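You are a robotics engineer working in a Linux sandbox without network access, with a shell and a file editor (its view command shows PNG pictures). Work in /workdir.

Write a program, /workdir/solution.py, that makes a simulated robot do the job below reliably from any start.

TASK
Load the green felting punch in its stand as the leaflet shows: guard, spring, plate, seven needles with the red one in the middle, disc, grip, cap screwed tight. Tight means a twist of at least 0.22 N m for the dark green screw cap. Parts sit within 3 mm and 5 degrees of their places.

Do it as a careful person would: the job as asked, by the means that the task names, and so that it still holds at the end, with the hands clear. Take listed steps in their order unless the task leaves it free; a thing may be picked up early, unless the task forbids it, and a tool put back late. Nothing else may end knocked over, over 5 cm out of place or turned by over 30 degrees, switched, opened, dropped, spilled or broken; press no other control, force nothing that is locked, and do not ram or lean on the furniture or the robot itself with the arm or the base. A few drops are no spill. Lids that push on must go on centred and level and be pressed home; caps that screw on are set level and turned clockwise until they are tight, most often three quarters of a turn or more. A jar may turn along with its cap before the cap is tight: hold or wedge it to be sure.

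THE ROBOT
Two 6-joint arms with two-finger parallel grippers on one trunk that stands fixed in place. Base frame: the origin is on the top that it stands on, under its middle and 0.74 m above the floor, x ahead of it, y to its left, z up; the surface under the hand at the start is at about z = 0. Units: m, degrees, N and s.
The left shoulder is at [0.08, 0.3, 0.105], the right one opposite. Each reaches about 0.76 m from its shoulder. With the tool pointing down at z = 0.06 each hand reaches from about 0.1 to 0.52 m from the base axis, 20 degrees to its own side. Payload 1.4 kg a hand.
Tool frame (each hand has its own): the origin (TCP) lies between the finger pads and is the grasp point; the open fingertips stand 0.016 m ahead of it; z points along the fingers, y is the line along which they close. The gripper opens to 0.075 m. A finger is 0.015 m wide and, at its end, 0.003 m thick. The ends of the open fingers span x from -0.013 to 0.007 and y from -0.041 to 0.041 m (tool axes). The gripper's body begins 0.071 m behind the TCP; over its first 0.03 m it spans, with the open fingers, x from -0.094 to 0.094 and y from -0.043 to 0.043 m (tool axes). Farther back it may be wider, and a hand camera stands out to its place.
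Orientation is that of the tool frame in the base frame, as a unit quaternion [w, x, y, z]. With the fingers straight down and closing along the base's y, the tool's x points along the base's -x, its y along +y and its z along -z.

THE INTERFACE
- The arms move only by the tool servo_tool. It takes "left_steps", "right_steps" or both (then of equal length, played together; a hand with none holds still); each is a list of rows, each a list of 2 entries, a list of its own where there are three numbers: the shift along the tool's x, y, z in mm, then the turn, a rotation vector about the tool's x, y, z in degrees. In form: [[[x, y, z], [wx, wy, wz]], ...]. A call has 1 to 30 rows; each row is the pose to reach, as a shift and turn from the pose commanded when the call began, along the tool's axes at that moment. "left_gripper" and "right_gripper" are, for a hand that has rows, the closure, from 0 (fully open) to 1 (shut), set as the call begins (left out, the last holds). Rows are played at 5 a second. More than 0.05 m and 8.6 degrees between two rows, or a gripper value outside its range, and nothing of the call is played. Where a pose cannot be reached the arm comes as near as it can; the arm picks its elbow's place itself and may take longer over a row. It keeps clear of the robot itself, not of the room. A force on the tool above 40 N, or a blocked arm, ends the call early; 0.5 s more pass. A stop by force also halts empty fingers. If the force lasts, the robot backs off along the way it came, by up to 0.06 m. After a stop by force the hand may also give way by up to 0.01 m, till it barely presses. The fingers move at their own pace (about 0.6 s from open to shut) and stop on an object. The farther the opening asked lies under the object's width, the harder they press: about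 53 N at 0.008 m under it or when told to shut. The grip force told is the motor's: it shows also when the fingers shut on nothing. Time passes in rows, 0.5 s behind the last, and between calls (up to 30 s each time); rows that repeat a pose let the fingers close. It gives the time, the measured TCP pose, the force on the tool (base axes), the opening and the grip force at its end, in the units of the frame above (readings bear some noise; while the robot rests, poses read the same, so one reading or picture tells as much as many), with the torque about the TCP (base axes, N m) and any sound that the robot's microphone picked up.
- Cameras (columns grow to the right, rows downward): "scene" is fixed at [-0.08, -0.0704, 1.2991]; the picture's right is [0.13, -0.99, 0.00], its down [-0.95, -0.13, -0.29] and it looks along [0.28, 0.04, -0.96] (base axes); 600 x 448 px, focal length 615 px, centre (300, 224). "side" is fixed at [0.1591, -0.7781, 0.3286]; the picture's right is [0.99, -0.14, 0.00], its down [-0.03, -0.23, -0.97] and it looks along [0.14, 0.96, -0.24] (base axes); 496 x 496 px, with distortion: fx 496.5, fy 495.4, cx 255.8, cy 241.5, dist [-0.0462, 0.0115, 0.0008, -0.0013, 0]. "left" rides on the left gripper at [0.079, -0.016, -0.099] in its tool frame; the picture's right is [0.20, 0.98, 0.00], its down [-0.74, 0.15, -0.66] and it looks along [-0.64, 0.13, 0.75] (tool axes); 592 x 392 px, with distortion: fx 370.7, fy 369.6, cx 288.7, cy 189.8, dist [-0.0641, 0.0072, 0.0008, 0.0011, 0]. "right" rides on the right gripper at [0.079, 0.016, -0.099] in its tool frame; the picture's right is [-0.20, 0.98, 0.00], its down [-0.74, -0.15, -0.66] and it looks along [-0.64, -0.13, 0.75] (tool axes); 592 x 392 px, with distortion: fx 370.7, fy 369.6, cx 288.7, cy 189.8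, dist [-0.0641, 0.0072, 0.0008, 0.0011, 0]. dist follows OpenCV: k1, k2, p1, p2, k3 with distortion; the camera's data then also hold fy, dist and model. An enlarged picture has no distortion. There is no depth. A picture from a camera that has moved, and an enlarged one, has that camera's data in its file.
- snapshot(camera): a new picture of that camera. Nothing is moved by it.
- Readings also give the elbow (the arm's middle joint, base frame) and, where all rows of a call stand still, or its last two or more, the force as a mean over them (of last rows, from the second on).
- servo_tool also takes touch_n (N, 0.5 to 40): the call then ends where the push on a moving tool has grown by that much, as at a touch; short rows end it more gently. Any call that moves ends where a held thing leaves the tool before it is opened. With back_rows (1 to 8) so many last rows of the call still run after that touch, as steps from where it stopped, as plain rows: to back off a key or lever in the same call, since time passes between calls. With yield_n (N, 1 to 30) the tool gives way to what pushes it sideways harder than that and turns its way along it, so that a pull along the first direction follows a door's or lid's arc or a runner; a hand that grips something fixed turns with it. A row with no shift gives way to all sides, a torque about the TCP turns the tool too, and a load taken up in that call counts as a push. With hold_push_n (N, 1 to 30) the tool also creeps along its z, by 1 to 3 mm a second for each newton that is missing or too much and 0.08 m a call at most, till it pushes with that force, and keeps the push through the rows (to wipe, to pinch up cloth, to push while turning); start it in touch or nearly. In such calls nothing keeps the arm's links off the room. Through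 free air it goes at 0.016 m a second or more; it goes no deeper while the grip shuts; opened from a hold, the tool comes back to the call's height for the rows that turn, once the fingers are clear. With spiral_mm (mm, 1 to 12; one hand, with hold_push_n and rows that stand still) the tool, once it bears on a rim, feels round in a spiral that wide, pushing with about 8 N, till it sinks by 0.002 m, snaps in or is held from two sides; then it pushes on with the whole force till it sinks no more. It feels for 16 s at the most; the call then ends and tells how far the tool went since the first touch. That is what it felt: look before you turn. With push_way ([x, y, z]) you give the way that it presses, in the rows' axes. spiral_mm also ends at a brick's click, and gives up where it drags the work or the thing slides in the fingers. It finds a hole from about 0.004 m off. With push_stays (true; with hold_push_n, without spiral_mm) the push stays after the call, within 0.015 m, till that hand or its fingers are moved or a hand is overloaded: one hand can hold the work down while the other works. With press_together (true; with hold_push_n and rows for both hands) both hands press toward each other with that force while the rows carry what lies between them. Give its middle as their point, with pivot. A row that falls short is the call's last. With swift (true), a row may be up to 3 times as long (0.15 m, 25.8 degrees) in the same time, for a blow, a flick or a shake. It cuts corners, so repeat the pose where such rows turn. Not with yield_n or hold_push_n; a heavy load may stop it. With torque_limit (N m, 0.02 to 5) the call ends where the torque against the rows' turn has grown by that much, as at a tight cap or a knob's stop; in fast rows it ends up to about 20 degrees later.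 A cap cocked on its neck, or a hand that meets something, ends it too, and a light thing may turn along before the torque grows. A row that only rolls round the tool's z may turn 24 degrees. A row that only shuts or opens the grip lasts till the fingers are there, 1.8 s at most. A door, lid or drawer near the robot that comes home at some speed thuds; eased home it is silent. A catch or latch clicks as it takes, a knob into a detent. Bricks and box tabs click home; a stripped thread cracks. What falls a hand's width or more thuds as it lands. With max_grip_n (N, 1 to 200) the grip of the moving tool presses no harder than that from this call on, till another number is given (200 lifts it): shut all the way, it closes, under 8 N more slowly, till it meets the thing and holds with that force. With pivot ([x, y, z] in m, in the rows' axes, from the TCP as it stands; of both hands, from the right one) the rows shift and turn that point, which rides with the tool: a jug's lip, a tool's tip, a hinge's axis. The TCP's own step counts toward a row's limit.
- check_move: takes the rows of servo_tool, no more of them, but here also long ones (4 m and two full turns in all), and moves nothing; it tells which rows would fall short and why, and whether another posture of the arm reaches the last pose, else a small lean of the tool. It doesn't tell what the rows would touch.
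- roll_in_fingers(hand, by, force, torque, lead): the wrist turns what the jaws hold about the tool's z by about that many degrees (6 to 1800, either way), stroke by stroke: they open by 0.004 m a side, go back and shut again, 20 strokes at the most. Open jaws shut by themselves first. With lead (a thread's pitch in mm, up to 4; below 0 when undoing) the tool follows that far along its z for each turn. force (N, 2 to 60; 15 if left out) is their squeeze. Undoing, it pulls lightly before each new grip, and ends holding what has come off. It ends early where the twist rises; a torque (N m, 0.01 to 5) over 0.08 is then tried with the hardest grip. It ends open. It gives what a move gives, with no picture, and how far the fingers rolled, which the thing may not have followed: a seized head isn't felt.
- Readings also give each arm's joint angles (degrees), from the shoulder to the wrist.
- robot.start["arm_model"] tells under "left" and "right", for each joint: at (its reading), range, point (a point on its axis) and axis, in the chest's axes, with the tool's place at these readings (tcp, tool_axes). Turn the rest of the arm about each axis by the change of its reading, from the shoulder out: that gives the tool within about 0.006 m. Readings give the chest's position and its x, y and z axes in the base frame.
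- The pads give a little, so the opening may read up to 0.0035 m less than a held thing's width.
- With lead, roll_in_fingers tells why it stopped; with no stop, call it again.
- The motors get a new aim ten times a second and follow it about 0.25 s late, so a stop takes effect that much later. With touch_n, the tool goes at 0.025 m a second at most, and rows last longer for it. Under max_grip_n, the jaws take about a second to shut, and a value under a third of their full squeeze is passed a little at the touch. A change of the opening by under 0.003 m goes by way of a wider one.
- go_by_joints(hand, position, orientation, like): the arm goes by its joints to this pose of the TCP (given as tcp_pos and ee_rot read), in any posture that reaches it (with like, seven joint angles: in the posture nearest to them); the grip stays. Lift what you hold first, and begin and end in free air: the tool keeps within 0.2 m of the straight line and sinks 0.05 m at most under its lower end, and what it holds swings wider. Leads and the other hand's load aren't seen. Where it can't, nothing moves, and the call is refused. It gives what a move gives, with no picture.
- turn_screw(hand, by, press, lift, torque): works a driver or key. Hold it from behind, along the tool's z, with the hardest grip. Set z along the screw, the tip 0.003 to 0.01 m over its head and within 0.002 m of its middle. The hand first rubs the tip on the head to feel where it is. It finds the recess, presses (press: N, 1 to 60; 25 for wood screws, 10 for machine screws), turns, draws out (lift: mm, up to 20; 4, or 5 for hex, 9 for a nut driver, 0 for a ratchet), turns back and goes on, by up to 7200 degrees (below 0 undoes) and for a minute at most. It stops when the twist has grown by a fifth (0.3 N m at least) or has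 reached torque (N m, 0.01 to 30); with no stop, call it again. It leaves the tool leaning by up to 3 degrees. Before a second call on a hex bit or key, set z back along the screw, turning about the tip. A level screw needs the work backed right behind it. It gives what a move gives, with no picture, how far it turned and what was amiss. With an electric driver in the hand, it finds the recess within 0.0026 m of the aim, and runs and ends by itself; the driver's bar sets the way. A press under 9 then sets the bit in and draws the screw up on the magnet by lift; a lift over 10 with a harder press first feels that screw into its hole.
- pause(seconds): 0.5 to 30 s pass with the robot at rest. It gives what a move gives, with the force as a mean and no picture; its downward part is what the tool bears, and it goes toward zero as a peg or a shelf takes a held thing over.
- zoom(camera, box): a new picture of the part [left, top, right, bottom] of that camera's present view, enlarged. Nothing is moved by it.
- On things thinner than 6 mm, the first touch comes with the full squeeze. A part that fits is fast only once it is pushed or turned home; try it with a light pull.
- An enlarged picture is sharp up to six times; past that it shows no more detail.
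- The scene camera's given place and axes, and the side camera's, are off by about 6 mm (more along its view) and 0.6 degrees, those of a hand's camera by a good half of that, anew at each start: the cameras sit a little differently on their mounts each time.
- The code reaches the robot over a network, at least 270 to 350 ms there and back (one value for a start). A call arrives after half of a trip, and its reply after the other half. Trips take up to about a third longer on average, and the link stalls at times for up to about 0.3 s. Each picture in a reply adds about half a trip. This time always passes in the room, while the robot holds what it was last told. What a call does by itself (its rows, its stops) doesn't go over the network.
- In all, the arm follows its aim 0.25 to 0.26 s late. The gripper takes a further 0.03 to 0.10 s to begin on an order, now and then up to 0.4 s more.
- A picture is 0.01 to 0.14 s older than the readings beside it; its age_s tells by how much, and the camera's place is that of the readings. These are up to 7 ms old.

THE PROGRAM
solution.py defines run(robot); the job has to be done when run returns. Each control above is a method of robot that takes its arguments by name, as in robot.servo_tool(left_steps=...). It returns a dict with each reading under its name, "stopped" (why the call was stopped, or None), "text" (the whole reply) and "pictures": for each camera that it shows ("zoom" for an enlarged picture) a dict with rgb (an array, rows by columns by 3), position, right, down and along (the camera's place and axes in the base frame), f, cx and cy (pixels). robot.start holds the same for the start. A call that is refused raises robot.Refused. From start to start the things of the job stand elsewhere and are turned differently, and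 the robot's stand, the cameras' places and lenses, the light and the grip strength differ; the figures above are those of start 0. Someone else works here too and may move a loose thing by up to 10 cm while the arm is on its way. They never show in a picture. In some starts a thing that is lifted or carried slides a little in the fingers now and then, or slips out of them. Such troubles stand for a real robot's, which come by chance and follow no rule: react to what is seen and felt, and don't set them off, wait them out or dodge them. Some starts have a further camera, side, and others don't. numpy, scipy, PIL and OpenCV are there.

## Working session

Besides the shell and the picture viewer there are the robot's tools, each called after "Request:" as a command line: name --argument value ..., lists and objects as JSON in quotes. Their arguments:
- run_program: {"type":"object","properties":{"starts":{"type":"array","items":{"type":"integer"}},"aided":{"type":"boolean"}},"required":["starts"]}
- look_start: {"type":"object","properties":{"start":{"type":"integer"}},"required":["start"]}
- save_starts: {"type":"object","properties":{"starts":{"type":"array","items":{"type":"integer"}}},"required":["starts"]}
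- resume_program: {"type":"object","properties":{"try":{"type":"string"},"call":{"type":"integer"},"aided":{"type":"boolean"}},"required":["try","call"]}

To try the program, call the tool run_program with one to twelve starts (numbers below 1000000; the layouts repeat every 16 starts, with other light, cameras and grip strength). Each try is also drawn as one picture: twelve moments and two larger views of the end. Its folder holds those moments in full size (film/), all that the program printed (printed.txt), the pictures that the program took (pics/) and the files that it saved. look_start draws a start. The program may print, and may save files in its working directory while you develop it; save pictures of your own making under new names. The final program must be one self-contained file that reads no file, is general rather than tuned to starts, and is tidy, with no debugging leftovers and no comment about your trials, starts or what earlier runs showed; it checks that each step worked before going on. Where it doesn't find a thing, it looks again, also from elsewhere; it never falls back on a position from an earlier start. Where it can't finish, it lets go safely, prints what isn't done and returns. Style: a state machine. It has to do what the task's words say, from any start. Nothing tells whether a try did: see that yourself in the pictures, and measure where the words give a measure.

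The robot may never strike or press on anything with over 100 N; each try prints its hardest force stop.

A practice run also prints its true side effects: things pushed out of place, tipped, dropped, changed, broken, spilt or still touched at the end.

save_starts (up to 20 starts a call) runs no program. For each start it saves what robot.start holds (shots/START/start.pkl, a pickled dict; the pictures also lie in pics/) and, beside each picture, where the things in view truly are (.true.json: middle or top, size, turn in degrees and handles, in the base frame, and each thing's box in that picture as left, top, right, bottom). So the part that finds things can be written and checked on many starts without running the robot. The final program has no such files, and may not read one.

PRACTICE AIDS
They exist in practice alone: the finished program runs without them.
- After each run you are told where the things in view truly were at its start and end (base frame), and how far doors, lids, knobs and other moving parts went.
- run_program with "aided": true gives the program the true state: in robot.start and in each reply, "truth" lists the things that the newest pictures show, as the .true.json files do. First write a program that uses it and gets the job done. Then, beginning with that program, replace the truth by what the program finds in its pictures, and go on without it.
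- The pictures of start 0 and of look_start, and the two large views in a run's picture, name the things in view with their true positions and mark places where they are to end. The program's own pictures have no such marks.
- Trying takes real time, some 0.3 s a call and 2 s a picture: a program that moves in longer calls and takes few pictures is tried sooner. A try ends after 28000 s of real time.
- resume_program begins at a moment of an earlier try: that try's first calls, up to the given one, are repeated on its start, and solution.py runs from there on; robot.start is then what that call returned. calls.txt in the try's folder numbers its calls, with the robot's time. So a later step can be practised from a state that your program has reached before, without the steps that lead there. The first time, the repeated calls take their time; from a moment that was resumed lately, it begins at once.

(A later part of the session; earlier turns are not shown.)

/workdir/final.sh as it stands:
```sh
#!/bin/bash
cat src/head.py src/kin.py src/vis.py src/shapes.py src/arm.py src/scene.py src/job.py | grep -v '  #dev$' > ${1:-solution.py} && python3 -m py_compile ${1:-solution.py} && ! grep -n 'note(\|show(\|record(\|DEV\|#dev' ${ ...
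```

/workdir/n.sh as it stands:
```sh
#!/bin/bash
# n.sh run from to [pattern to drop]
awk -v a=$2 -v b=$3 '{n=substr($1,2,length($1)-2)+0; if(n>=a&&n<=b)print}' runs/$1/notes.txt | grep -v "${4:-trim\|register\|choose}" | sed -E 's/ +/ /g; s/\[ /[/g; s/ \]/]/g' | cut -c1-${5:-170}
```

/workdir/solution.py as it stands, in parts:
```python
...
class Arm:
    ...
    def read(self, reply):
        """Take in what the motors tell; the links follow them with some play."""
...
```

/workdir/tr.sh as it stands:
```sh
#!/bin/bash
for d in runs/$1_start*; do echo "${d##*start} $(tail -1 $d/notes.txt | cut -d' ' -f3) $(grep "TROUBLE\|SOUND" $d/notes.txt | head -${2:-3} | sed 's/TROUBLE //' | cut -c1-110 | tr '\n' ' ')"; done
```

Request:
run_program --starts '[120,166,143,140,132,173]' --aided true

```text
start 120: the program ran to its end; ended at 1232 s after 851 calls; force stops 0; side effects: none; picture: runs/057_start120/film.png
truly, at the start (base frame, m): clear guard tube middle [0.158, -0.126, 0.018], turned 1.0 degrees; guard spring middle [0.245, 0.095, 0.012], turned 167.0 degrees; white needle plate middle [0.181, 0.246, 0.013], turned 12.0 degrees; red topped needle middle [0.361, 0.122, 0.047], turned -21.0 degrees; yellow topped needle middle [0.35, 0.095, 0.047], turned -21.0 degrees; yellow topped needle middle [0.339, 0.067, 0.047], turned -21.0 degrees; yellow topped needle middle [0.404, 0.234, 0.047], turned -21.0 degrees; yellow topped needle middle [0.393, 0.206, 0.047], turned -21.0 degrees; yellow topped needle middle [0.382, 0.178, 0.047], turned -21.0 degrees; yellow topped needle middle [0.371, 0.15, 0.047], turned -21.0 degrees; black pressure disc middle [0.383, -0.007, 0.007], turned -50.0 degrees; orange grip ring middle [0.389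, -0.122, 0.01], turned -158.0 degrees; dark green screw cap middle [0.194, -0.02, 0.022], turned -178.0 degrees; beech needle rack middle [0.369, 0.151, 0.023], turned -111.0 degrees; folded teal t-shirt middle [0.293, -0.424, 0.03], turned -89.0 degrees; folded teal t-shirt middle [0.299, -0.419, 0.01], turned -91.0 degrees
truly, at the end (base frame, m): clear guard tube middle [0.265, -0.081, 0.038], turned -16.0 degrees; guard spring middle [0.264, -0.081, 0.067], turned 153.0 degrees; white needle plate middle [0.266, -0.08, 0.093], turned -92.0 degrees; red topped needle middle [0.267, -0.083, 0.062], turned -66.0 degrees; yellow topped needle middle [0.275, -0.088, 0.062], turned -64.0 degrees; yellow topped needle middle [0.266, -0.092, 0.062], turned -86.0 degrees; yellow topped needle middle [0.259, -0.087, 0.062], turned -68.0 degrees; yellow topped needle middle [0.259, -0.078, 0.062], turned -65.0 degrees; yellow topped needle middle [0.267, -0.074, 0.062], turned -62.0 degrees; yellow topped needle middle [0.275, -0.079, 0.062], turned -64.0 degrees; black pressure disc middle [0.265, -0.081, 0.109], turned -77.0 degrees; orange grip ring middle [0.264, -0.081, 0.07], turned -150.0 degrees; dark green screw cap middle [0.265, -0.08, 0.102], turned 146.0 degrees; folded teal t-shirt middle [0.293, -0.424, 0.03], turned -89.0 degrees; folded teal t-shirt middle [0.299, -0.419, 0.01], turned -91.0 degrees; mended teal t-shirt middle [0.549, -0.417, 0.033], its own corners (two of the hem, then the upper outer ends) [[0.451, -0.443, 0.002], [0.542, -0.455, 0.002], [0.622, -0.484, 0.003], [0.508, -0.348, 0.003]], the middle of its top edge [0.651, -0.383, 0.009], 22% lying open
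Trouble in pick: the cap is not where it was

start 166: the program ran to its end; ended at 1257 s after 900 calls; force stops 0; side effects: none; picture: runs/057_start166/film.png
truly, at the start (base frame, m): clear guard tube middle [0.163, 0.053, 0.018], turned -57.0 degrees; guard spring middle [0.177, 0.124, 0.012], turned -66.0 degrees; white needle plate middle [0.006, 0.161, 0.013], turned -163.0 degrees; yellow topped needle middle [0.265, 0.282, 0.047], turned -4.0 degrees; yellow topped needle middle [0.263, 0.252, 0.047], turned -4.0 degrees; black pressure disc middle [0.081, -0.066, 0.007], turned -106.0 degrees; orange grip ring middle [0.372, -0.202, 0.01], turned -127.0 degrees; dark green screw cap middle [0.283, -0.058, 0.022], turned 111.0 degrees; mended teal t-shirt middle [0.499, -0.367, 0.033], its own corners (two of the hem, then the upper outer ends) [[0.401, -0.393, 0.002], [0.492, -0.405, 0.002], [0.572, -0.434, 0.003], [0.458, -0.298, 0.003]], the middle of its top edge [0.601, -0.333, 0.009], 22% lying open; beech needle rack middle [0.257, 0.192, 0.023], turned -94.0 degrees; folded teal t-shirt middle [0.243, -0.374, 0.03], turned -89.0 degrees; folded teal t-shirt middle [0.249, -0.369, 0.01], turned -91.0 degrees; punch leaflet middle [0.433, 0.08, 0.133], turned -90.0 degrees; green punch barrel middle [0.215, -0.03, 0.07], turned -90.0 degrees
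truly, at the end (base frame, m): clear guard tube middle [0.215, -0.03, 0.038], turned -55.0 degrees; guard spring middle [0.214, -0.031, 0.067], turned -105.0 degrees; white needle plate middle [0.214, -0.031, 0.093], turned -92.0 degrees; yellow topped needle middle [0.223, -0.029, 0.062], turned -67.0 degrees; yellow topped needle middle [0.223, -0.038, 0.062], turned -74.0 degrees; black pressure disc middle [0.214, -0.031, 0.109], turned -143.0 degrees; orange grip ring middle [0.214, -0.031, 0.07], turned -92.0 degrees; dark green screw cap middle [0.215, -0.03, 0.102], turned 140.0 degrees; folded teal t-shirt middle [0.243, -0.374, 0.03], turned -89.0 degrees; folded teal t-shirt middle [0.249, -0.369, 0.01], turned -91.0 degrees; mended teal t-shirt middle [0.499, -0.367, 0.033], its own corners (two of the hem, then the upper outer ends) [[0.401, -0.393, 0.002], [0.492, -0.405, 0.002], [0.572, -0.434, 0.003], [0.458, -0.298, 0.003]], the middle of its top edge [0.601, -0.333, 0.009], 22% lying open; beech needle rack middle [0.258, 0.192, 0.023], turned -94.0 degrees; punch leaflet middle [0.435, 0.082, 0.133], turned -90.0 degrees

start 143: the program ran to its end; ended at 1219 s after 871 calls; force stops 0; side effects: none; picture: runs/057_start143/film.png
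truly, at the start (base frame, m): clear guard tube middle [0.232, 0.155, 0.018], turned 91.0 degrees; guard spring middle [0.241, 0.059, 0.012], turned -105.0 degrees; white needle plate middle [0.301, 0.255, 0.013], turned 123.0 degrees; red topped needle middle [0.373, 0.06, 0.047], turned 17.0 degrees; yellow topped needle middle [0.364, 0.089, 0.047], turned 17.0 degrees; black pressure disc middle [0.141, -0.16, 0.007], turned 1.0 degrees; orange grip ring middle [0.376, -0.166, 0.01], turned 60.0 degrees; dark green screw cap middle [0.162, -0.067, 0.022], turned 57.0 degrees; folded teal t-shirt middle [0.293, -0.424, 0.03], turned -89.0 degrees; folded teal t-shirt middle [0.299, -0.419, 0.01], turned -91.0 degrees; mended teal t-shirt middle [0.549, -0.417, 0.033], its own corners (two of the hem, then the upper outer ends) [[0.451, -0.443, 0.002], [0.542, -0.455, 0.002], [0.622, -0.484, 0.003], [0.508, -0.348, 0.003]], the middle of its top edge [0.651, -0.383, 0.009], 22% lying open; beech needle rack middle [0.362, 0.088, 0.023], turned -73.0 degrees; green punch barrel middle [0.265, -0.08, 0.07], turned -90.0 degrees; punch leaflet middle [0.54, -0.068, 0.133], turned -88.0 degrees
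truly, at the end (base frame, m): clear guard tube middle [0.265, -0.08, 0.038], turned 66.0 degrees; guard spring middle [0.264, -0.08, 0.067], turned -117.0 degrees; white needle plate middle [0.265, -0.081, 0.093], turned 87.0 degrees; red topped needle middle [0.266, -0.083, 0.062], turned -68.0 degrees; yellow topped needle middle [0.266, -0.074, 0.062], turned -62.0 degrees; black pressure disc middle [0.265, -0.081, 0.109], turned 15.0 degrees; orange grip ring middle [0.264, -0.081, 0.07], turned 86.0 degrees; dark green screw cap middle [0.265, -0.08, 0.102], turned 23.0 degrees; folded teal t-shirt middle [0.293, -0.424, 0.03], turned -89.0 degrees; folded teal t-shirt middle [0.299, -0.419, 0.01], turned -91.0 degrees; mended teal t-shirt middle [0.549, -0.417, 0.033], its own corners (two of the hem, then the upper outer ends) [[0.451, -0.443, 0.002], [0.542, -0.455, 0.002], [0.622, -0.484, 0.003], [0.508, -0.348, 0.003]], the middle of its top edge [0.651, -0.383, 0.009], 22% lying open; green punch barrel middle [0.265, -0.08, 0.07], turned -92.0 degrees; beech needle rack middle [0.363, 0.088, 0.023], turned -73.0 degrees

start 140: the program ran to its end; ended at 1193 s after 832 calls; force stops 0; side effects: none; picture: runs/057_start140/film.png
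truly, at the start (base frame, m): clear guard tube middle [0.133, 0.03, 0.018], turned -136.0 degrees; guard spring middle [0.218, 0.035, 0.012], turned -109.0 degrees; white needle plate middle [0.222, 0.232, 0.013], turned 106.0 degrees; black pressure disc middle [0.262, -0.237, 0.007], turned 169.0 degrees; orange grip ring middle [0.135, -0.069, 0.01], turned -108.0 degrees; dark green screw cap middle [0.179, -0.156, 0.022], turned -77.0 degrees; beech needle rack middle [0.327, 0.147, 0.023], turned -91.0 degrees; folded teal t-shirt middle [0.293, -0.424, 0.03], turned -89.0 degrees; folded teal t-shirt middle [0.299, -0.419, 0.01], turned -91.0 degrees; mended teal t-shirt middle [0.549, -0.417, 0.033], its own corners (two of the hem, then the upper outer ends) [[0.451, -0.443, 0.002], [0.542, -0.455, 0.002], [0.622, -0.484, 0.003], [0.508, -0.348, 0.003]], the middle of its top edge [0.651, -0.383, 0.009], 22% lying open; green punch barrel middle [0.265, -0.08, 0.07], turned -90.0 degrees; punch leaflet middle [0.539, 0.01, 0.133], turned -111.0 degrees
truly, at the end (base frame, m): clear guard tube middle [0.265, -0.081, 0.038], turned -90.0 degrees; guard spring middle [0.265, -0.08, 0.067], turned -110.0 degrees; white needle plate middle [0.266, -0.081, 0.093], turned -31.0 degrees; orange grip ring middle [0.265, -0.08, 0.07], turned -131.0 degrees; dark green screw cap middle [0.265, -0.08, 0.102], turned -116.0 degrees; folded teal t-shirt middle [0.293, -0.424, 0.03], turned -89.0 degrees; folded teal t-shirt middle [0.299, -0.419, 0.01], turned -91.0 degrees; mended teal t-shirt middle [0.549, -0.417, 0.033], its own corners (two of the hem, then the upper outer ends) [[0.451, -0.443, 0.002], [0.542, -0.455, 0.002], [0.622, -0.484, 0.003], [0.508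, -0.348, 0.003]], the middle of its top edge [0.651, -0.383, 0.009], 22% lying open; beech needle rack middle [0.329, 0.147, 0.023], turned -91.0 degrees; green punch barrel middle [0.265, -0.08, 0.07], turned -91.0 degrees

start 132: the program ran to its end; ended at 1440 s after 994 calls; force stops 0; side effects: none; picture: runs/057_start132/film.png
truly, at the start (base frame, m): clear guard tube middle [0.357, 0.227, 0.018], turned 75.0 degrees; guard spring middle [0.132, -0.011, 0.012], turned -98.0 degrees; white needle plate middle [0.177, 0.168, 0.013], turned -130.0 degrees; red topped needle middle [0.362, 0.017, 0.047], turned 25.0 degrees; yellow topped needle middle [0.312, 0.126, 0.047], turned 25.0 degrees; yellow topped needle middle [0.325, 0.098, 0.047], turned 25.0 degrees; yellow topped needle middle [0.337, 0.071, 0.047], turned 25.0 degrees; yellow topped needle middle [0.35, 0.044, 0.047], turned 25.0 degrees; black pressure disc middle [0.166, -0.194, 0.007], turned 81.0 degrees; orange grip ring middle [0.391, -0.289, 0.01], turned 47.0 degrees; dark green screw cap middle [0.376, -0.118, 0.022], turned 74.0 degrees; green punch barrel middle [0.265, -0.13, 0.07], turned -90.0 degrees; folded teal t-shirt middle [0.293, -0.474, 0.03], turned -89.0 degrees; folded teal t-shirt middle [0.299, -0.469, 0.01], turned -91.0 degrees; mended teal t-shirt middle [0.549, -0.467, 0.033], its own corners (two of the hem, then the upper outer ends) [[0.451, -0.493, 0.002], [0.542, -0.505, 0.002], [0.622, -0.534, 0.003], [0.508, -0.398, 0.003]], the middle of its top edge [0.651, -0.433, 0.009], 22% lying open; punch leaflet middle [0.571, -0.102, 0.133], turned -88.0 degrees
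truly, at the end (base frame, m): clear guard tube middle [0.266, -0.13, 0.038], turned 23.0 degrees; guard spring middle [0.266, -0.13, 0.067], turned -133.0 degrees; white needle plate middle [0.265, -0.13, 0.093], turned -150.0 degrees; red topped needle middle [0.267, -0.128, 0.062], turned 39.0 degrees; yellow topped needle middle [0.274, -0.137, 0.062], turned -62.0 degrees; yellow topped needle middle [0.267, -0.141, 0.062], turned -52.0 degrees; yellow topped needle middle [0.258, -0.137, 0.062], turned -67.0 degrees; yellow topped needle middle [0.259, -0.124, 0.062], turned 35.0 degrees; black pressure disc middle [0.265, -0.13, 0.109], turned 93.0 degrees; orange grip ring middle [0.265, -0.13, 0.07], turned 85.0 degrees; dark green screw cap middle [0.265, -0.13, 0.102], turned 54.0 degrees; folded teal t-shirt middle [0.293, -0.474, 0.03], turned -89.0 degrees; folded teal t-shirt middle [0.299, -0.469, 0.01], turned -91.0 degrees; mended teal t-shirt middle [0.549, -0.467, 0.033], its own corners (two of the hem, then the upper outer ends) [[0.451, -0.493, 0.002], [0.542, -0.505, 0.002], [0.622, -0.534, 0.003], [0.508, -0.398, 0.003]], the middle of its top edge [0.651, -0.433, 0.009], 22% lying open; green punch barrel middle [0.265, -0.13, 0.07], turned -89.0 degrees
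Trouble in insert: the spring does not go in
Trouble in insert: the spring does not go in

start 173: the program ran to its end; ended at 1197 s after 835 calls; force stops 0; side effects: none; picture: runs/057_start173/film.png
truly, at the start (base frame, m): clear guard tube middle [0.236, 0.228, 0.018], turned 90.0 degrees; guard spring middle [0.213, 0.16, 0.012], turned -118.0 degrees; white needle plate middle [0.004, 0.114, 0.013], turned -178.0 degrees; red topped needle middle [0.334, 0.071, 0.047], turned 1.0 degrees; yellow topped needle middle [0.334, 0.041, 0.047], turned 1.0 degrees; yellow topped needle middle [0.332, 0.191, 0.047], turned 1.0 degrees; yellow topped needle middle [0.333, 0.161, 0.047], turned 1.0 degrees; yellow topped needle middle [0.333, 0.131, 0.047], turned 1.0 degrees; yellow topped needle middle [0.333, 0.101, 0.047], turned 1.0 degrees; black pressure disc middle [0.079, -0.075, 0.007], turned 102.0 degrees; orange grip ring middle [0.207, -0.154, 0.01], turned -76.0 degrees; dark green screw cap middle [0.316, -0.192, 0.022], turned -158.0 degrees; mended teal t-shirt middle [0.499, -0.367, 0.033], its own corners (two of the hem, then the upper outer ends) [[0.401, -0.393, 0.002], [0.492, -0.405, 0.002], [0.572, -0.434, 0.003], [0.458, -0.298, 0.003]], the middle of its top edge [0.601, -0.333, 0.009], 22% lying open; punch leaflet middle [0.501, 0.104, 0.133], turned -88.0 degrees; beech needle rack middle [0.331, 0.101, 0.023], turned -89.0 degrees; folded teal t-shirt middle [0.243, -0.374, 0.03], turned -89.0 degrees
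truly, at the end (base frame, m): clear guard tube middle [0.215, -0.031, 0.038], turned 12.0 degrees; guard spring middle [0.215, -0.031, 0.067], turned -155.0 degrees; white needle plate middle [0.215, -0.031, 0.093], turned -153.0 degrees; red topped needle middle [0.216, -0.033, 0.062], turned -70.0 degrees; yellow topped needle middle [0.215, -0.024, 0.062], turned -94.0 degrees; yellow topped needle middle [0.224, -0.038, 0.062], turned -65.0 degrees; yellow topped needle middle [0.216, -0.042, 0.062], turned -66.0 degrees; yellow topped needle middle [0.207, -0.038, 0.062], turned -99.0 degrees; yellow topped needle middle [0.208, -0.029, 0.062], turned -76.0 degrees; black pressure disc middle [0.215, -0.031, 0.109], turned 71.0 degrees; orange grip ring middle [0.214, -0.031, 0.07], turned -61.0 degrees; dark green screw cap middle [0.215, -0.03, 0.102], turned -132.0 degrees; folded teal t-shirt middle [0.243, -0.374, 0.03], turned -89.0 degrees; folded teal t-shirt middle [0.249, -0.369, 0.01], turned -91.0 degrees; mended teal t-shirt middle [0.499, -0.367, 0.033], its own corners (two of the hem, then the upper outer ends) [[0.401, -0.393, 0.002], [0.492, -0.405, 0.002], [0.572, -0.434, 0.003], [0.458, -0.298, 0.003]], the middle of its top edge [0.601, -0.333, 0.009], 22% lying open; beech needle rack middle [0.332, 0.101, 0.023], turned -89.0 degrees
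```

```bash
cd /workdir; ./tr.sh 057; for d in runs/057*; do grep " turned" $d/notes.txt | tail -3 | sed -E 's/ +/ /g' | cut -c1-110; grep "^\[[0-9]*\] cap " $d/notes.txt | tail -1 | cut -c1-140; done; ./n.sh 057_start132 130 330 | grep -i "spring\|TROUBLE\|lowered\|STATE" | cut -c1-190 | head -60
```

```text
120 2570.62 [611] pick the cap is not where it was 
132 2664.51 [160] insert the spring does not go in [180] insert the spring does not go in 
140 2403.86 
143 2590.94 
166 2475.81 
173 2501.28 
[839] turned 1105.0 359.37 F [4.4 4.2 2.9] M [0.03 0.15 0.2 ] 48.3
[840] turned 1110.0 -1.63 F [4. 4.7 3.3] M [0.01 0.15 0.35] 48.3
[841] turned 1115.0 -3.03 F [1.6 1.6 5.1] M [-0.01 0.11 0.52] 48.3
[845] cap [ 0.52  0.49 79.29] 2.48 10.88 [0.62 0.62] TRUE [0. 0.] t0 z[0.08, 0.124] [(146.0, 0), (-92.0, 0)]
[982] turned 1090.0 -1.27 F [-1.8 -4.2 -0.6] M [0.14 0. 0.22] 48.1
[983] turned 1095.0 -2.16 F [-1.7 -4.7 0.6] M [0.16 0.04 0.45] 48.1
[984] turned 1100.0 -3.48 F [-1.8 -5. 0.4] M [0.19 0.06 0.7 ] 48.1
[988] cap [ 0.   -0.01 79.37] 0.93 8.35 [0.66 0.78] TRUE [0. 0.] t0 z[0.08, 0.124] [(54.0, 0), (-89.0, 0)]
[818] turned 1075.0 -0.67 F [3.6 5. 2. ] M [0.08 0.05 0.2 ] 47.1
[819] turned 1080.0 -1.67 F [5.4 4.1 2.1] M [0.06 0.08 0.29] 47.1
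[820] turned 1085.0 -2.91 F [4.7 4.1 2.3] M [0.11 0.02 0.54] 47.1
[824] cap [-0.14  0.1  78.95] 1.39 -3.04 [0.66 0.47] TRUE [0. 0.] t0 z[0.08, 0.124] [(-116.0, 0), (-91.0, 0)]
[859] turned 1085.0 -1.05 F [4.6 5.4 2.7] M [0.07 0.09 0.17] 47.0
[860] turned 1090.0 -2.15 F [4.2 5.6 3. ] M [ 0.1 -0.01 0.37] 47.0
[861] turned 1095.0 -3.37 F [4.7 4.3 2.2] M [0.07 0.04 0.56] 47.0
[865] cap [-0.03 -0.01 78.84] 0.59 -0.71 [0.64 0.57] TRUE [0. 0.] t0 z[0.08, 0.124] [(23.0, 0), (-92.0, 0)]
[888] turned 1110.0 357.29 F [-0.3 -0.7 3.6] M [-0.03 0.16 0.47] 47.7
[889] turned 1115.0 357.53 F [-0.9 -2. 4.7] M [0.05 0.23 0.45] 47.0
[890] turned 1120.0 356.0 F [ 0.3 -0.6 5.5] M [0.02 0.19 0.67] 47.0
[894] cap [ 0.37  0.68 78.48] 0.47 4.93 [0.81 0.58] TRUE [0. 0.] t0 z[0.08, 0.124] [(140.0, 0), (-92.0, 0)]
[823] turned 1090.0 -0.71 F [-3.3 -5.5 0.1] M [0.1 0.02 0.16] 48.0
[824] turned 1095.0 -1.56 F [-3.4 -5.7 -0.4] M [0.09 0.04 0.27] 48.0
[825] turned 1100.0 -2.62 F [-1.8 -5.7 -0.2] M [0.09 0.03 0.48] 48.0
[829] cap [ 1.64  0.21 77.81] 1.33 3.18 [0.77 0.43] TRUE [0. 0.] t0 z[0.08, 0.124] [(-132.0, 0), (-92.0, 0)]
[131] seen spring [-1.09 7.99 6.6] 1.12 0.58
[136] STATE carry spring t 202.3
[149] STATE insert spring t 220.9
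[151] measure spring foot [-2.24 -3.74 118.17] tilt [-1.85 -1.52] change [-4.13 -3.61 5.6] [0.56 0.45] 31.5 TRUE [-3. -4.] t2 z[0.118, 0.143]
[154] measure spring foot [0.22 0.2 96.37] tilt [-0.39 -0.06] change [-0.29 0. 0.18] [0.6 0.49] 31.5 TRUE [0. 0.] t1 z[0.096, 0.121]
[155] lowered [0.68 0.82 83.49] [1. 1.6 8.1]
[157] measure spring foot [-0.12 0.51 82.99] tilt [2.49 0.69] change [-0.69 -0.27 -0.56] [0.51 0.43] 31.5 TRUE [0. 1.] t1 z[0.083, 0.108]
[160] measure spring foot [0.46 0.59 84.43] tilt [-0.42 -0.74] change [-0.01 0.35 0.64] [0.54 0.38] 31.5 TRUE [0. 1.] t2 z[0.084, 0.11]
[160] TROUBLE insert the spring does not go in
[160] STATE recover spring t 234.1
[163] STATE carry spring t 242.7
[172] STATE insert spring t 252.8
[174] measure spring foot [0.23 -2.76 112.1] tilt [-2.13 -0.5] change [0.74 -0.1 -0.15] [0.6 0.51] 31.5 TRUE [-1. -2.] t1 z[0.112, 0.137]
[177] measure spring foot [0.2 0.67 96.96] tilt [-0.13 0.53] change [-0.12 0.07 0.14] [0.58 0.53] 31.5 TRUE [-1. 1.] t1 z[0.097, 0.122]
[178] lowered [0.47 0.9 83.68] [2.1 1.5 8.4]
[180] measure spring foot [-0.37 0.55 83.79] tilt [2.14 1.06] change [-0.68 -0.22 0.12] [0.55 0.47] 31.5 TRUE [0. 1.] t1 z[0.083, 0.109]
[180] TROUBLE insert the spring does not go in
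[180] STATE recover spring t 262.6
[183] STATE set_down spring t 271.2
[189] STATE pick spring t 284.9
[189] grasp plan spring 0.16 right (10, 20, 0)
[195] seen spring [1.96 2.39 -1.75] 1.19 0.66
[200] STATE carry spring t 300.6
[209] STATE insert spring t 312.7
[211] measure spring foot [3.77 3.44 117.29] tilt [0.57 0.52] change [0.81 0.68 -0.48] [0.53 0.61] 31.9 TRUE [3. 3.] t0 z[0.118, 0.142]
[215] measure spring foot [0.33 -0.35 96.7] tilt [-0.89 0.53] change [0.25 -0.04 0.18] [0.54 0.57] 31.9 TRUE [-1. -1.] t1 z[0.097, 0.121]
[216] lowered [0.83 0.01 77.06] [0.8 1.2 2.6]
[218] measure spring foot [0.48 0.36 76.89] tilt [-1.25 -0.14] change [-0.06 0.24 -0.2] [0.57 0.55] 31.9 TRUE [0. 0.] t1 z[0.077, 0.102]
[220] STATE check spring t 329.7
[222] placed spring [-0.03 0.23 54.62] 1.92 109.81 TRUE [0. 0.] t0 z[0.055, 0.079]
[222] STATE pick plate t 329.7
[233] STATE carry plate t 350.6
[243] STATE insert plate t 364.2
[254] lowered [0.16 -0.97 80.69] [3.3 -11.2 4.4]
[258] STATE check plate t 383.8
[260] STATE read_rack red needle t 383.8
[268] STATE draw red needle t 399.3
[297] STATE carry red needle t 442.8
[310] STATE insert red needle t 460.3
[325] lowered [-0.09 -0.27 90.49] [2.9 2.6 3.8]
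[328] lowered [-1.15 -0.87 69.26] [3.2 2.2 3.2]
```

```bash
cd /workdir && ./final.sh && wc solution.py && (python3 -m pyflakes solution.py 2>&1 | head); awk 'length>130' solution.py | wc -l; python3 - <<'EOF'
import ast,re,collections
s=open('/workdir/solution.py').read(); t=ast.parse(s)
words=collections.Counter(re.findall(r'[A-Za-z_]\w*',s))
for n in ast.walk(t):
    if isinstance(n,(ast.FunctionDef,ast.ClassDef)) and words[n.name]<2: print('unused def',n.name)
for n in t.body:
    if isinstance(n,ast.Assign):
        for x in n.targets:
            if isinstance(x,ast.Name) and words[x.id]<2: print('unused const',x.id)
    if isinstance(n,(ast.Import,ast.ImportFrom)):
        for a in n.names:
            if words[(a.asname or a.name).split('.')[0]]<2: print('unused import',a.name)
for f in ast.walk(t):
    if isinstance(f,ast.FunctionDef):
        st={n.id for n in ast.walk(f) if isinstance(n,ast.Name) and isinstance(n.ctx,ast.Store)}
        ld={n.id for n in ast.walk(f) if isinstance(n,ast.Name) and isinstance(n.ctx,ast.Load)}
        u=st-ld-{'_'}
        a={x.arg for x in f.args.args}-ld-{'self'}
        if u or a: print(f.name,u,a)
EOF
grep -n '#' solution.py; sed -n 1,30p solution.py; tail -22 solution.py
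```

```text
  1989  12683 101738 solution.py
python3.13: No module named pyflakes
1
outline set() {'eye'}
prepare {'support'} set()
line_up {'attempt'} set()
1065:    radii: tuple    # of the edges of its top
1066:    rim: tuple      # the radii between which it is judged
1067:    looks: tuple    # lightness against the table, redness, blueness and speckle of the rim, lightness of the middle
1147:    width: float    # between the jaws
1148:    bite: float     # how far the fingertips reach below its top
1149:    stages: tuple   # heights on its way in, each with how well it has to be centred there, if it is in sight
1150:    seat: float     # where it rests when it is home
1151:    period: float = 0    # the turn after which it looks the same again, if it is not simply round
1152:    hole: int = 0      # its place among the plate's holes
1153:    inside: bool = False    # whether it is held by spreading the fingers in it
"""Load the felting punch in its stand and screw its cap tight.

The scene camera finds the parts. One hand fits each of them while both hand cameras measure it against the barrel,
as the arms' own readings are too rough for that. Job is the state machine; lengths are in mm, angles in degrees,
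and poses are 4 x 4 matrices in the base frame.
"""

import collections
import contextlib
import functools
import itertools
from dataclasses import dataclass

import cv2
import numpy as np
from scipy.optimize import least_squares
from scipy.spatial.distance import cdist
from scipy.spatial.transform import Rotation

UP = np.array([0.0, 0.0, 1.0])


def unit(v):
    v = np.asarray(v, float)
    return v / np.linalg.norm(v, axis=-1, keepdims=True)


def rot(vector):
    return Rotation.from_rotvec(vector).as_matrix()

            stuck = self.troubles[len(self.fitted)] % 2 == 0 and self.part.shape is not NEEDLE
            return "set_down" if stuck or self.hopeless else "carry"
        if self.hopeless or self.tight:
            return "clear"
        return "review" if self.offered else "survey"

    def clear(self):
        self.park()


def run(robot):
    job = Job(robot)
    while job.state:
        try:
            job.state = getattr(job, job.state)()
        except (Trouble, robot.Refused) as trouble:
            print(f"Trouble in {job.state}: {trouble}")
            job.troubles[len(job.fitted)] += 1
            job.state = "recover" if job.troubles[len(job.fitted)] < RETRIES + 4 else None
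    left = [name for name in PARTS if name not in job.fitted] + ["tightening the cap"] * (not job.tight)
    if left:
        print("Not done:", ", ".join(left))
```

```bash
cd /workdir && grep -h "mount" runs/0[2-5]*/notes.txt | awk '{print $NF}' | sort -n | sed -n '1,4p;$p' | tr '\n' ' '; awk 'length>125{print FILENAME": "FNR": "length}' src/{kin,vis,shapes,arm,scene}.py; grep -v '#dev$' src/job.py | awk 'length>125'; cat src/vis.py
```

```text
0.81 0.83 0.83 0.83 0.97 src/arm.py: 177: 153
src/arm.py: 196: 166
src/scene.py: 92: 127
                q = rig.vantage(arm, [target], lambda b, e, d: abs(b - radial - swerve) / 20 + abs(e - slope) / 10 + abs(d - far) / 40,
        way = self.approach(part, apply(rack, slot + UP * NEEDLE.high), NEEDLE_LIFT, self.blocks("rack"), bearing(rack[:2, 0]))
        spins = {SPRING: np.arange(0, 360, 15), CAP: np.arange(0, 22.5, 2.8), PLATE: np.arange(-20, 21, 4)}.get(part.shape, [0])


class View:
    """One undistorted picture and the pose of its camera (columns: right, down, along)."""

    def __init__(self, picture):
        self.T = camera_pose(picture)
        self.f = float(picture["f"])
        self.centre = np.array([picture["cx"], picture["cy"]]) - 0.5
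        self.rgb = np.asarray(picture["rgb"], np.uint8)
        self.size = np.array(self.rgb.shape[1::-1])
        self.smooth = cv2.GaussianBlur(self.rgb.astype(np.float32), (0, 0), 0.7)

    @property
    def eye(self):
        return self.T[:3, 3]

    def project(self, points):
        p = (np.asarray(points, float) - self.eye) @ self.T[:3, :3]
        return self.centre + self.f * p[..., :2] / np.maximum(p[..., 2:], 1.0)

    def rays(self, pixels):
        xy = (np.asarray(pixels, float) - self.centre) / self.f
        return unit(np.concatenate([xy, np.ones_like(xy[..., :1])], -1) @ self.T[:3, :3].T)

    def on_level(self, pixels, height):
        rays = self.rays(pixels)
        return self.eye + rays * ((height - self.eye[2]) / rays[..., 2:])

    def pixels_per_mm(self, point):
        return self.f / max((point - self.eye) @ self.T[:3, 2], 1.0)

    def shows(self, pixels, border=2):
        return ((pixels >= border) & (pixels <= self.size - 1 - border)).all(-1)

    def sample(self, pixels, image=None):
        image = self.smooth if image is None else image
        pixels = np.asarray(pixels, np.float32)
        grid = pixels.reshape(len(pixels), -1, 2)
        values = cv2.remap(image, grid, None, cv2.INTER_LINEAR, borderMode=cv2.BORDER_REPLICATE)
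        return values.reshape(pixels.shape[:-1] + image.shape[2:])


def edge_field(image, blur):
    """Edge direction at each pixel as a doubled-angle vector, near unit length on clear edges."""
    gx = cv2.Sobel(image, cv2.CV_32F, 1, 0, scale=0.125)
    gy = cv2.Sobel(image, cv2.CV_32F, 0, 1, scale=0.125)
    xx, yy, xy = (gx * gx).mean(2), (gy * gy).mean(2), (gx * gy).mean(2)
    floor = max(4 * float(np.percentile(xx + yy, 35)), 0.6)
    return cv2.GaussianBlur(np.dstack([xx - yy, 2 * xy]) / (xx + yy + floor)[..., None], (0, 0), blur)


def circle(radius, height, count=72, centre=(0.0, 0.0)):
    a = np.arange(count) * 2 * np.pi / count
    points = np.c_[centre[0] + radius * np.cos(a), centre[1] + radius * np.sin(a), np.full(count, height)]
    return points, np.c_[-np.sin(a), np.cos(a), np.zeros(count)]


def line(a, b, count):
    a, b = np.asarray(a, float), np.asarray(b, float)
    return a + np.outer((np.arange(count) + 0.5) / count, b - a), np.tile(unit(b - a), (count, 1))


def join(curves):
    return np.vstack([c[0] for c in curves]), np.vstack([c[1] for c in curves])


def flagged(sharp, rounded):
    """An outline: points, tangents and which of them lie on sharp edges and not on silhouettes."""
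    points, tangents = join([*sharp, *rounded])
    return points, tangents, np.arange(len(points)) < sum(len(curve[0]) for curve in sharp)


class Turned:
    """A solid of revolution: its section, its sharp edges and the walls that give a silhouette."""

    CELL = 0.1

    def __init__(self, section, edges, walls):
        section = np.array(section, float)
        self.radius, self.low, self.high = section[:, 0].max(), section[:, 1].min(), section[:, 1].max()
        cells = np.round((section - [0, self.low]) / self.CELL).astype(np.int32) + [0, 1]
        self.solid = np.zeros((cells[:, 1].max() + 2, cells[:, 0].max() + 2), np.uint8)
        cv2.fillPoly(self.solid, [cells], 1)
        self.edges = join(edges)
        self.walls = join([line(*wall) for wall in walls])

    def contains(self, points):
        r = np.minimum(np.hypot(points[..., 0], points[..., 1]) / self.CELL + 0.5, self.solid.shape[1] - 1)
        z = np.clip((points[..., 2] - self.low) / self.CELL + 1.5, 0, self.solid.shape[0] - 1)
        return self.solid[z.astype(int), r.astype(int)] > 0

    def silhouettes(self, eye):
        (r, z), (dr, dz) = self.walls[0].T, self.walls[1].T
        cosine = (r + dr * (eye[2] - z) / dz) / max(np.hypot(eye[0], eye[1]), 1e-6)
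        real = np.abs(cosine) < 1
        for side in (1, -1):
            a = np.arctan2(eye[1], eye[0]) + side * np.arccos(np.clip(cosine, -1, 1))
            points = np.c_[r * np.cos(a), r * np.sin(a), z][real]
            normals = np.c_[dz * np.cos(a), dz * np.sin(a), -dr][real]
            yield points, unit(np.cross(normals, eye - points))

    def outline(self, eye):
        return flagged([self.edges], self.silhouettes(eye))


class Domed(Turned):
    """A solid of revolution whose top edge is rounded with the given radius."""

    def __init__(self, radius, height, rounding, edges, walls):
        a = np.linspace(0, np.pi / 2, 12)
        arc = np.c_[radius - rounding + rounding * np.cos(a), height - rounding + rounding * np.sin(a)]
        super().__init__([(0, 0), (radius, 0), *arc, (0, height)], edges, walls)
        self.rounding = rounding
        self.core = circle(radius - rounding, height - rounding, 96)[0]

    def silhouettes(self, eye):
        yield from super().silhouettes(eye)
        outward, toward = unit(self.core * [1, 1, 0]), eye - self.core
        a, b = (toward * outward).sum(1), toward[:, 2]
        slope = np.arctan2(b, a) - np.arccos(np.minimum(self.rounding / np.hypot(a, b), 1))
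        normals = outward * np.cos(slope)[:, None] + UP * np.sin(slope)[:, None]
        rim, real = self.core + self.rounding * normals, (slope > 0) & (slope < np.pi / 2)
        yield rim[real], unit(np.cross(normals, eye - rim))[real]


class Wire:
    """A round wire along a curve; it shows as two edges, and some marks, and hides next to nothing."""

    def __init__(self, points, tangents, radii, marks=()):
        self.points, self.tangents, self.marks = points, tangents, marks
        self.radii = np.broadcast_to(radii, len(points))
        self.low, self.high = (points[:, 2] - self.radii).min(), (points[:, 2] + self.radii).max()
        self.radius = (np.hypot(*points[:, :2].T) + self.radii).max()

    def contains(self, points):
        return np.zeros(points.shape[:-1], bool)

    def outline(self, eye):
        aside = unit(np.cross(self.tangents, eye - self.points)) * self.radii[:, None]
        facing = [unit(points[:, :2]) @ unit(eye[:2]) > 0.6 for points, _ in self.marks]
        return flagged([], [(self.points + aside, self.tangents), (self.points - aside, self.tangents),
                            *((points[near], tangents[near]) for (points, tangents), near in zip(self.marks, facing))])


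def oblong(x, y, half):
    return (np.abs(x) < half[0]) & (np.abs(y) < half[1])


class Box:
    """An upright box round the origin, by its half sides, the heights of its foot and top, and its bore."""

    def __init__(self, half, low, high, bore=0.0):
        self.half, self.low, self.high, self.bore = np.array(half), low, high, bore
        corners = self.half * [(1, 1), (-1, 1), (-1, -1), (1, -1)]
        ends = [((*corners[i - 1], high), (*corners[i], high)) for i in range(4)]
        ends += [((*corner, low), (*corner, high)) for corner in corners]
        self.edges = join([line(a, b, int(np.linalg.norm(np.subtract(a, b)) / 4) + 1) for a, b in ends])

    def contains(self, points):
        x, y, z = np.moveaxis(points, -1, 0)
        return oblong(x, y, self.half) & (z > self.low) & (z < self.high) & (np.hypot(x, y) >= self.bore)

    def outline(self, eye):
        return flagged([self.edges], [])


class Jaws:
    """The two fingers at an opening, in the tool's frame."""

    low, high = 0.0, 16.0
    OUTER = join([line((5.55, 2.84, 15.89), (5.74, 7.56, -11.15), 20), line((4.89, 0.6, 16.71), (4.89, 1.4, 16.71), 3),
                  line((5.74, 7.56, -11.15), (6.01, 15.39, -30.49), 12)])
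    INNER = join([line((4.81, 0.07, 16.22), (-5.77, 0.07, 16.12), 8),
                  line((-5.77, 0.07, 16.12), (-21.74, 0.21, -1.52), 14)])

    def __init__(self, opening):
        self.half = opening / 2

    def contains(self, points):
        x, y, z = points[..., 0], np.abs(points[..., 1]) - self.half, points[..., 2]
        thickness = np.interp(z, [-70, -30, -11, 16], [18, 15, 7.4, 2.8])
        return (y > 0.3) & (y < thickness) & (x < 5.5) & (x > np.maximum(0.88 * z - 20, -90)) & (z < 16.3) & (z > -95)

    def outline(self, eye):
        curves = []
        for side in (1, -1):
            shown = [self.OUTER, self.INNER] if self.half - side * eye[1] > 8 else [self.OUTER]
            curves += [((points + [0, self.half, 0]) * [1, side, 1], along * [1, side, 1]) for points, along in shown]
        return flagged([], curves)


class Group:
    """Several shapes, each with its pose, as one."""

    def __init__(self, members):
        self.members = [(shape, T, inv(T)) for shape, T in members]
        self.low = min(T[2, 3] + shape.low for shape, T in members)
        self.high = max(T[2, 3] + shape.high for shape, T in members)

    def contains(self, points):
        return np.any([shape.contains(apply(back, points)) for shape, _, back in self.members], 0)

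    def outline(self, eye):
        outlines = [(T, *shape.outline(apply(back, eye))) for shape, T, back in self.members]
        points, tangents = join([(apply(T, points), tangents @ T[:3, :3].T) for T, points, tangents, _ in outlines])
        return points, tangents, np.concatenate([sharp for *_, sharp in outlines])


SIGHT = np.r_[np.arange(1.0, 6.0, 0.5), np.arange(6.0, 30.0, 1.0), np.arange(30.0, 110.0, 2.0)]


def visible_outline(view, shape, T, others=()):
    """The points and tangents of a shape's outline (own frame) that a view shows."""
    eye = apply(inv(T), view.eye)
    points, tangents, sharp = shape.outline(eye)
    sight = points[:, None] + unit(eye - points)[:, None] * SIGHT[:, None]
    hidden = shape.contains(sight) & (sharp[:, None] | (SIGHT >= 6))
    for other, place in others:
        hidden |= other.contains(apply(inv(place) @ T, sight))
    seen = ~hidden.any(1) & view.shows(view.project(apply(T, points)))
    return points[seen], tangents[seen]


def in_picture(view, T, points, tangents):
    """Pixels and unit normals of outline points."""
    pixels = view.project(apply(T, points))
    along = view.project(apply(T, points + 0.05 * tangents)) - pixels
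    return pixels, unit(along[:, ::-1] * [1, -1] + 1e-12)


def moved(T, step, about):
    """A pose shifted by step[:3] and turned by step[3:] about a point."""
    R = rot(step[3:])
    return pose(R @ T[:3, :3], R @ (T[:3, 3] - about) + about + step[:3])


def nearest_edges(view, pixels, normals, reach):
    """Offset along each normal to the likeliest edge, and how clear that edge is (0 to 1)."""
    offsets = np.arange(-np.ceil(2 * reach) - 2, np.ceil(2 * reach) + 2.1, 0.5)
    across = normals[:, None, ::-1] * [1, -1]
    grid = pixels[:, None] + normals[:, None] * offsets[:, None]
    strip = [view.sample(grid + across * k) for k in (-2.0, 0.0, 2.0)]
    profile = sum(strip) / 3
    slope = np.sqrt(((profile[:, 2:] - profile[:, :-2]) ** 2).mean(2))
    sideways = np.sqrt(((strip[2] - strip[0])[:, 2:-2] ** 2).mean(2)) / 4
    before, peak, after = slope[:, :-2], slope[:, 1:-1], slope[:, 2:]
    place = offsets[2:-2] + np.clip(0.25 * (before - after) / (before - 2 * peak + after - 1e-6), -0.25, 0.25)
    clear = peak**2 / (peak**2 + 6 * sideways**2 + 1.5) * ((peak >= before) & (peak > after))
    best = np.argmax(clear * peak**0.4 * np.exp(-0.5 * (place / reach) ** 2), 1)
    rows = np.arange(len(pixels))
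    return place[rows, best], clear[rows, best]


def fit(views, shape, T, others=(), shift=20.0, tilt=10.0, spin=0.01, reaches=(1.3, 0.7, 0.35, 0.15), prior=None):
    """Lay a shape's outline on the edges in the views.

    shift (mm), tilt and spin (degrees) say how far the pose may stray from the prior,
    and reaches (mm) how far edges are sought in each round.
    Returns the pose and, for each view, the share of the outline that lies on an edge.
    """
    prior = T if prior is None else prior
    middle = [0, 0, (shape.low + shape.high) / 2]
    stiffness = 1 / np.r_[[shift] * 3, np.radians([tilt, tilt, spin])] ** 2
    support = [0.0] * len(views)
    for reach in reaches:
        outlines = [visible_outline(view, shape, T, others) for view in views]
        for _ in range(3):
            about, frame = apply(T, middle), np.eye(6)
            frame[3:, 3:] = T[:3, :3]
            stray = np.r_[about - apply(prior, middle), rotvec(T[:3, :3] @ prior[:3, :3].T)]
            H = frame @ np.diag(stiffness) @ frame.T
            g = -H @ stray
            for k, (view, (points, tangents)) in enumerate(zip(views, outlines)):
                if len(points) < 12:
                    support[k] = 0.0
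                    continue
                pixels, normals = in_picture(view, T, points, tangents)
                width = max(reach * view.pixels_per_mm(about), 0.6 + reach)
                offsets, clear = nearest_edges(view, pixels, normals, width)
                J = edge_jacobian(view, apply(T, points), normals, about)
                weights = clear / (1 + (offsets / (0.9 * width)) ** 2) ** 2
                H += J.T @ (J * weights[:, None])
                g += J.T @ (weights * offsets)
                support[k] = float(np.mean(clear * (np.abs(offsets) < 1.0)))
            T = moved(T, np.linalg.solve(H, g), about)
    return T, support


def edge_jacobian(view, points, normals, about):
    p = (points - view.eye) @ view.T[:3, :3]
    slope = np.c_[normals, -(normals * p[:, :2]).sum(1) / p[:, 2]] * (view.f / p[:, 2:]) @ view.T[:3, :3].T
    return np.c_[slope, np.cross(points - about, slope)]


def doubled(normals):
    return np.c_[normals[:, 0] ** 2 - normals[:, 1] ** 2, 2 * normals[:, 0] * normals[:, 1]].astype(np.float32)


def slide(field, pixels, normals, span):
    """Match of an outline with an edge field for every shift of up to span pixels."""
    padded = cv2.copyMakeBorder(field, span, span, span, span, cv2.BORDER_CONSTANT, value=0)
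    cells = np.clip(np.round(pixels).astype(int), 0, np.array(field.shape[1::-1]) - 1)
    low, high = cells.min(0), cells.max(0)
    template = np.zeros((*(high - low + 1)[::-1], 2), np.float32)
    np.add.at(template, (cells[:, 1] - low[1], cells[:, 0] - low[0]), doubled(normals))
    window = padded[low[1]:high[1] + 2 * span + 1, low[0]:high[0] + 2 * span + 1]
    return cv2.matchTemplate(window, template, cv2.TM_CCORR) / len(pixels)


def search(view, shape, T, others=(), span=20.0, depths=(-8, -4, 0, 4, 8), tilts=(0,), spins=(0,), keep=3):
    """The likeliest poses near T, by sliding the outline over the picture (span and depths in mm)."""
    about = apply(T, [0, 0, shape.high])
    shrink = min(1.0, 2.0 / view.pixels_per_mm(about))
    field = edge_field(cv2.resize(view.smooth, None, fx=shrink, fy=shrink, interpolation=cv2.INTER_AREA), 0.7)
    cells = int(span * view.pixels_per_mm(about) * shrink) + 1
    ray = unit(about - view.eye)
    level = unit(np.cross(ray, T[:3, 2]) + 1e-9)
    found = []
    for nod, roll, spin in itertools.product(tilts, tilts, spins):
        turned = moved(T, np.r_[0, 0, 0, np.radians(level * nod + ray * roll + T[:3, 2] * spin)], about)
        points, tangents = visible_outline(view, shape, turned, others)
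        if len(points) < 12:
            continue
        for depth in depths:
            trial = moved(turned, np.r_[ray * depth, 0, 0, 0], about)
            pixels, normals = in_picture(view, trial, points, tangents)
            _, score, _, at = cv2.minMaxLoc(slide(field, (pixels + 0.5) * shrink - 0.5, normals, cells))
            new_ray = view.rays(view.project(about) + (np.array(at) - cells) / shrink)
            found.append((score, moved(trial, np.r_[0, 0, 0, np.cross(ray, new_ray)], view.eye)))
    return [trial for _, trial in sorted(found, key=lambda item: -item[0])[:keep]]


def find(view, shape, T, others=(), shift=20.0, tilt=10.0, spin=0.01, **where):
    """Search for a shape near T and fit it. Returns its pose and support."""
    fits = [fit([view], shape, trial, others, shift, tilt, spin, prior=pose(T[:3, :3], trial[:3, 3]))
            for trial in search(view, shape, T, others, **where)]
    best, support = max(fits, key=lambda item: item[1][0], default=(T, [0.0]))
    return best, support[0]


def loose_support(view, shape, T, others, support):
    """A fit's support, reckoned anew if it is poor: cameras and parts may well be a little off their places."""
    if support > 0.45:
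        return support
    return max(support, fit([view], shape, T, others, shift=2, tilt=1.5, spin=0.5)[1][0] - 0.1)


def best_match(views, shape, trials, others=()):
    """The trial pose whose outline lies best on the edges in the views."""
    scores = np.zeros(len(trials))
    for view in views:
        field = edge_field(view.smooth, 1.2)
        points, tangents = visible_outline(view, shape, trials[len(trials) // 2], others)
        for k, trial in enumerate(trials if len(points) else ()):
            pixels, normals = in_picture(view, trial, points, tangents)
            scores[k] += (view.sample(pixels, field) * doubled(normals)).sum() / len(points)
    return trials[np.argmax(scores)]


def find_in_pair(views, shape, T, others=(), tilt=10.0, spin=0.01, **where):
    """Find a shape near T in the first view, then along that line of sight in the second, and fit it to both."""
    fits = [(T, [0.0, 0.0])]
    for trial in search(views[0], shape, T, others, depths=(0,), **where):
        trial = fit(views[:1], shape, trial, others, tilt=tilt, spin=spin)[0]
        ray = unit(apply(trial, [0, 0, shape.high / 2]) - views[0].eye)
        trial = best_match(views[1:], shape, [shifted(trial, ray * d) for d in np.arange(-7, 7.1, 0.25)], others)
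        fits.append(fit(views, shape, trial, others, tilt=tilt, spin=spin, reaches=(0.7, 0.35, 0.15)))
    return max(fits, key=lambda item: sum(item[1]))


def warmth(rgb):
    """Near 0.6 on red or yellow paint, near 0 on steel."""
    return (rgb[..., 0] - rgb[..., 2]) / (rgb[..., 0] + rgb[..., 2] + 20)
```

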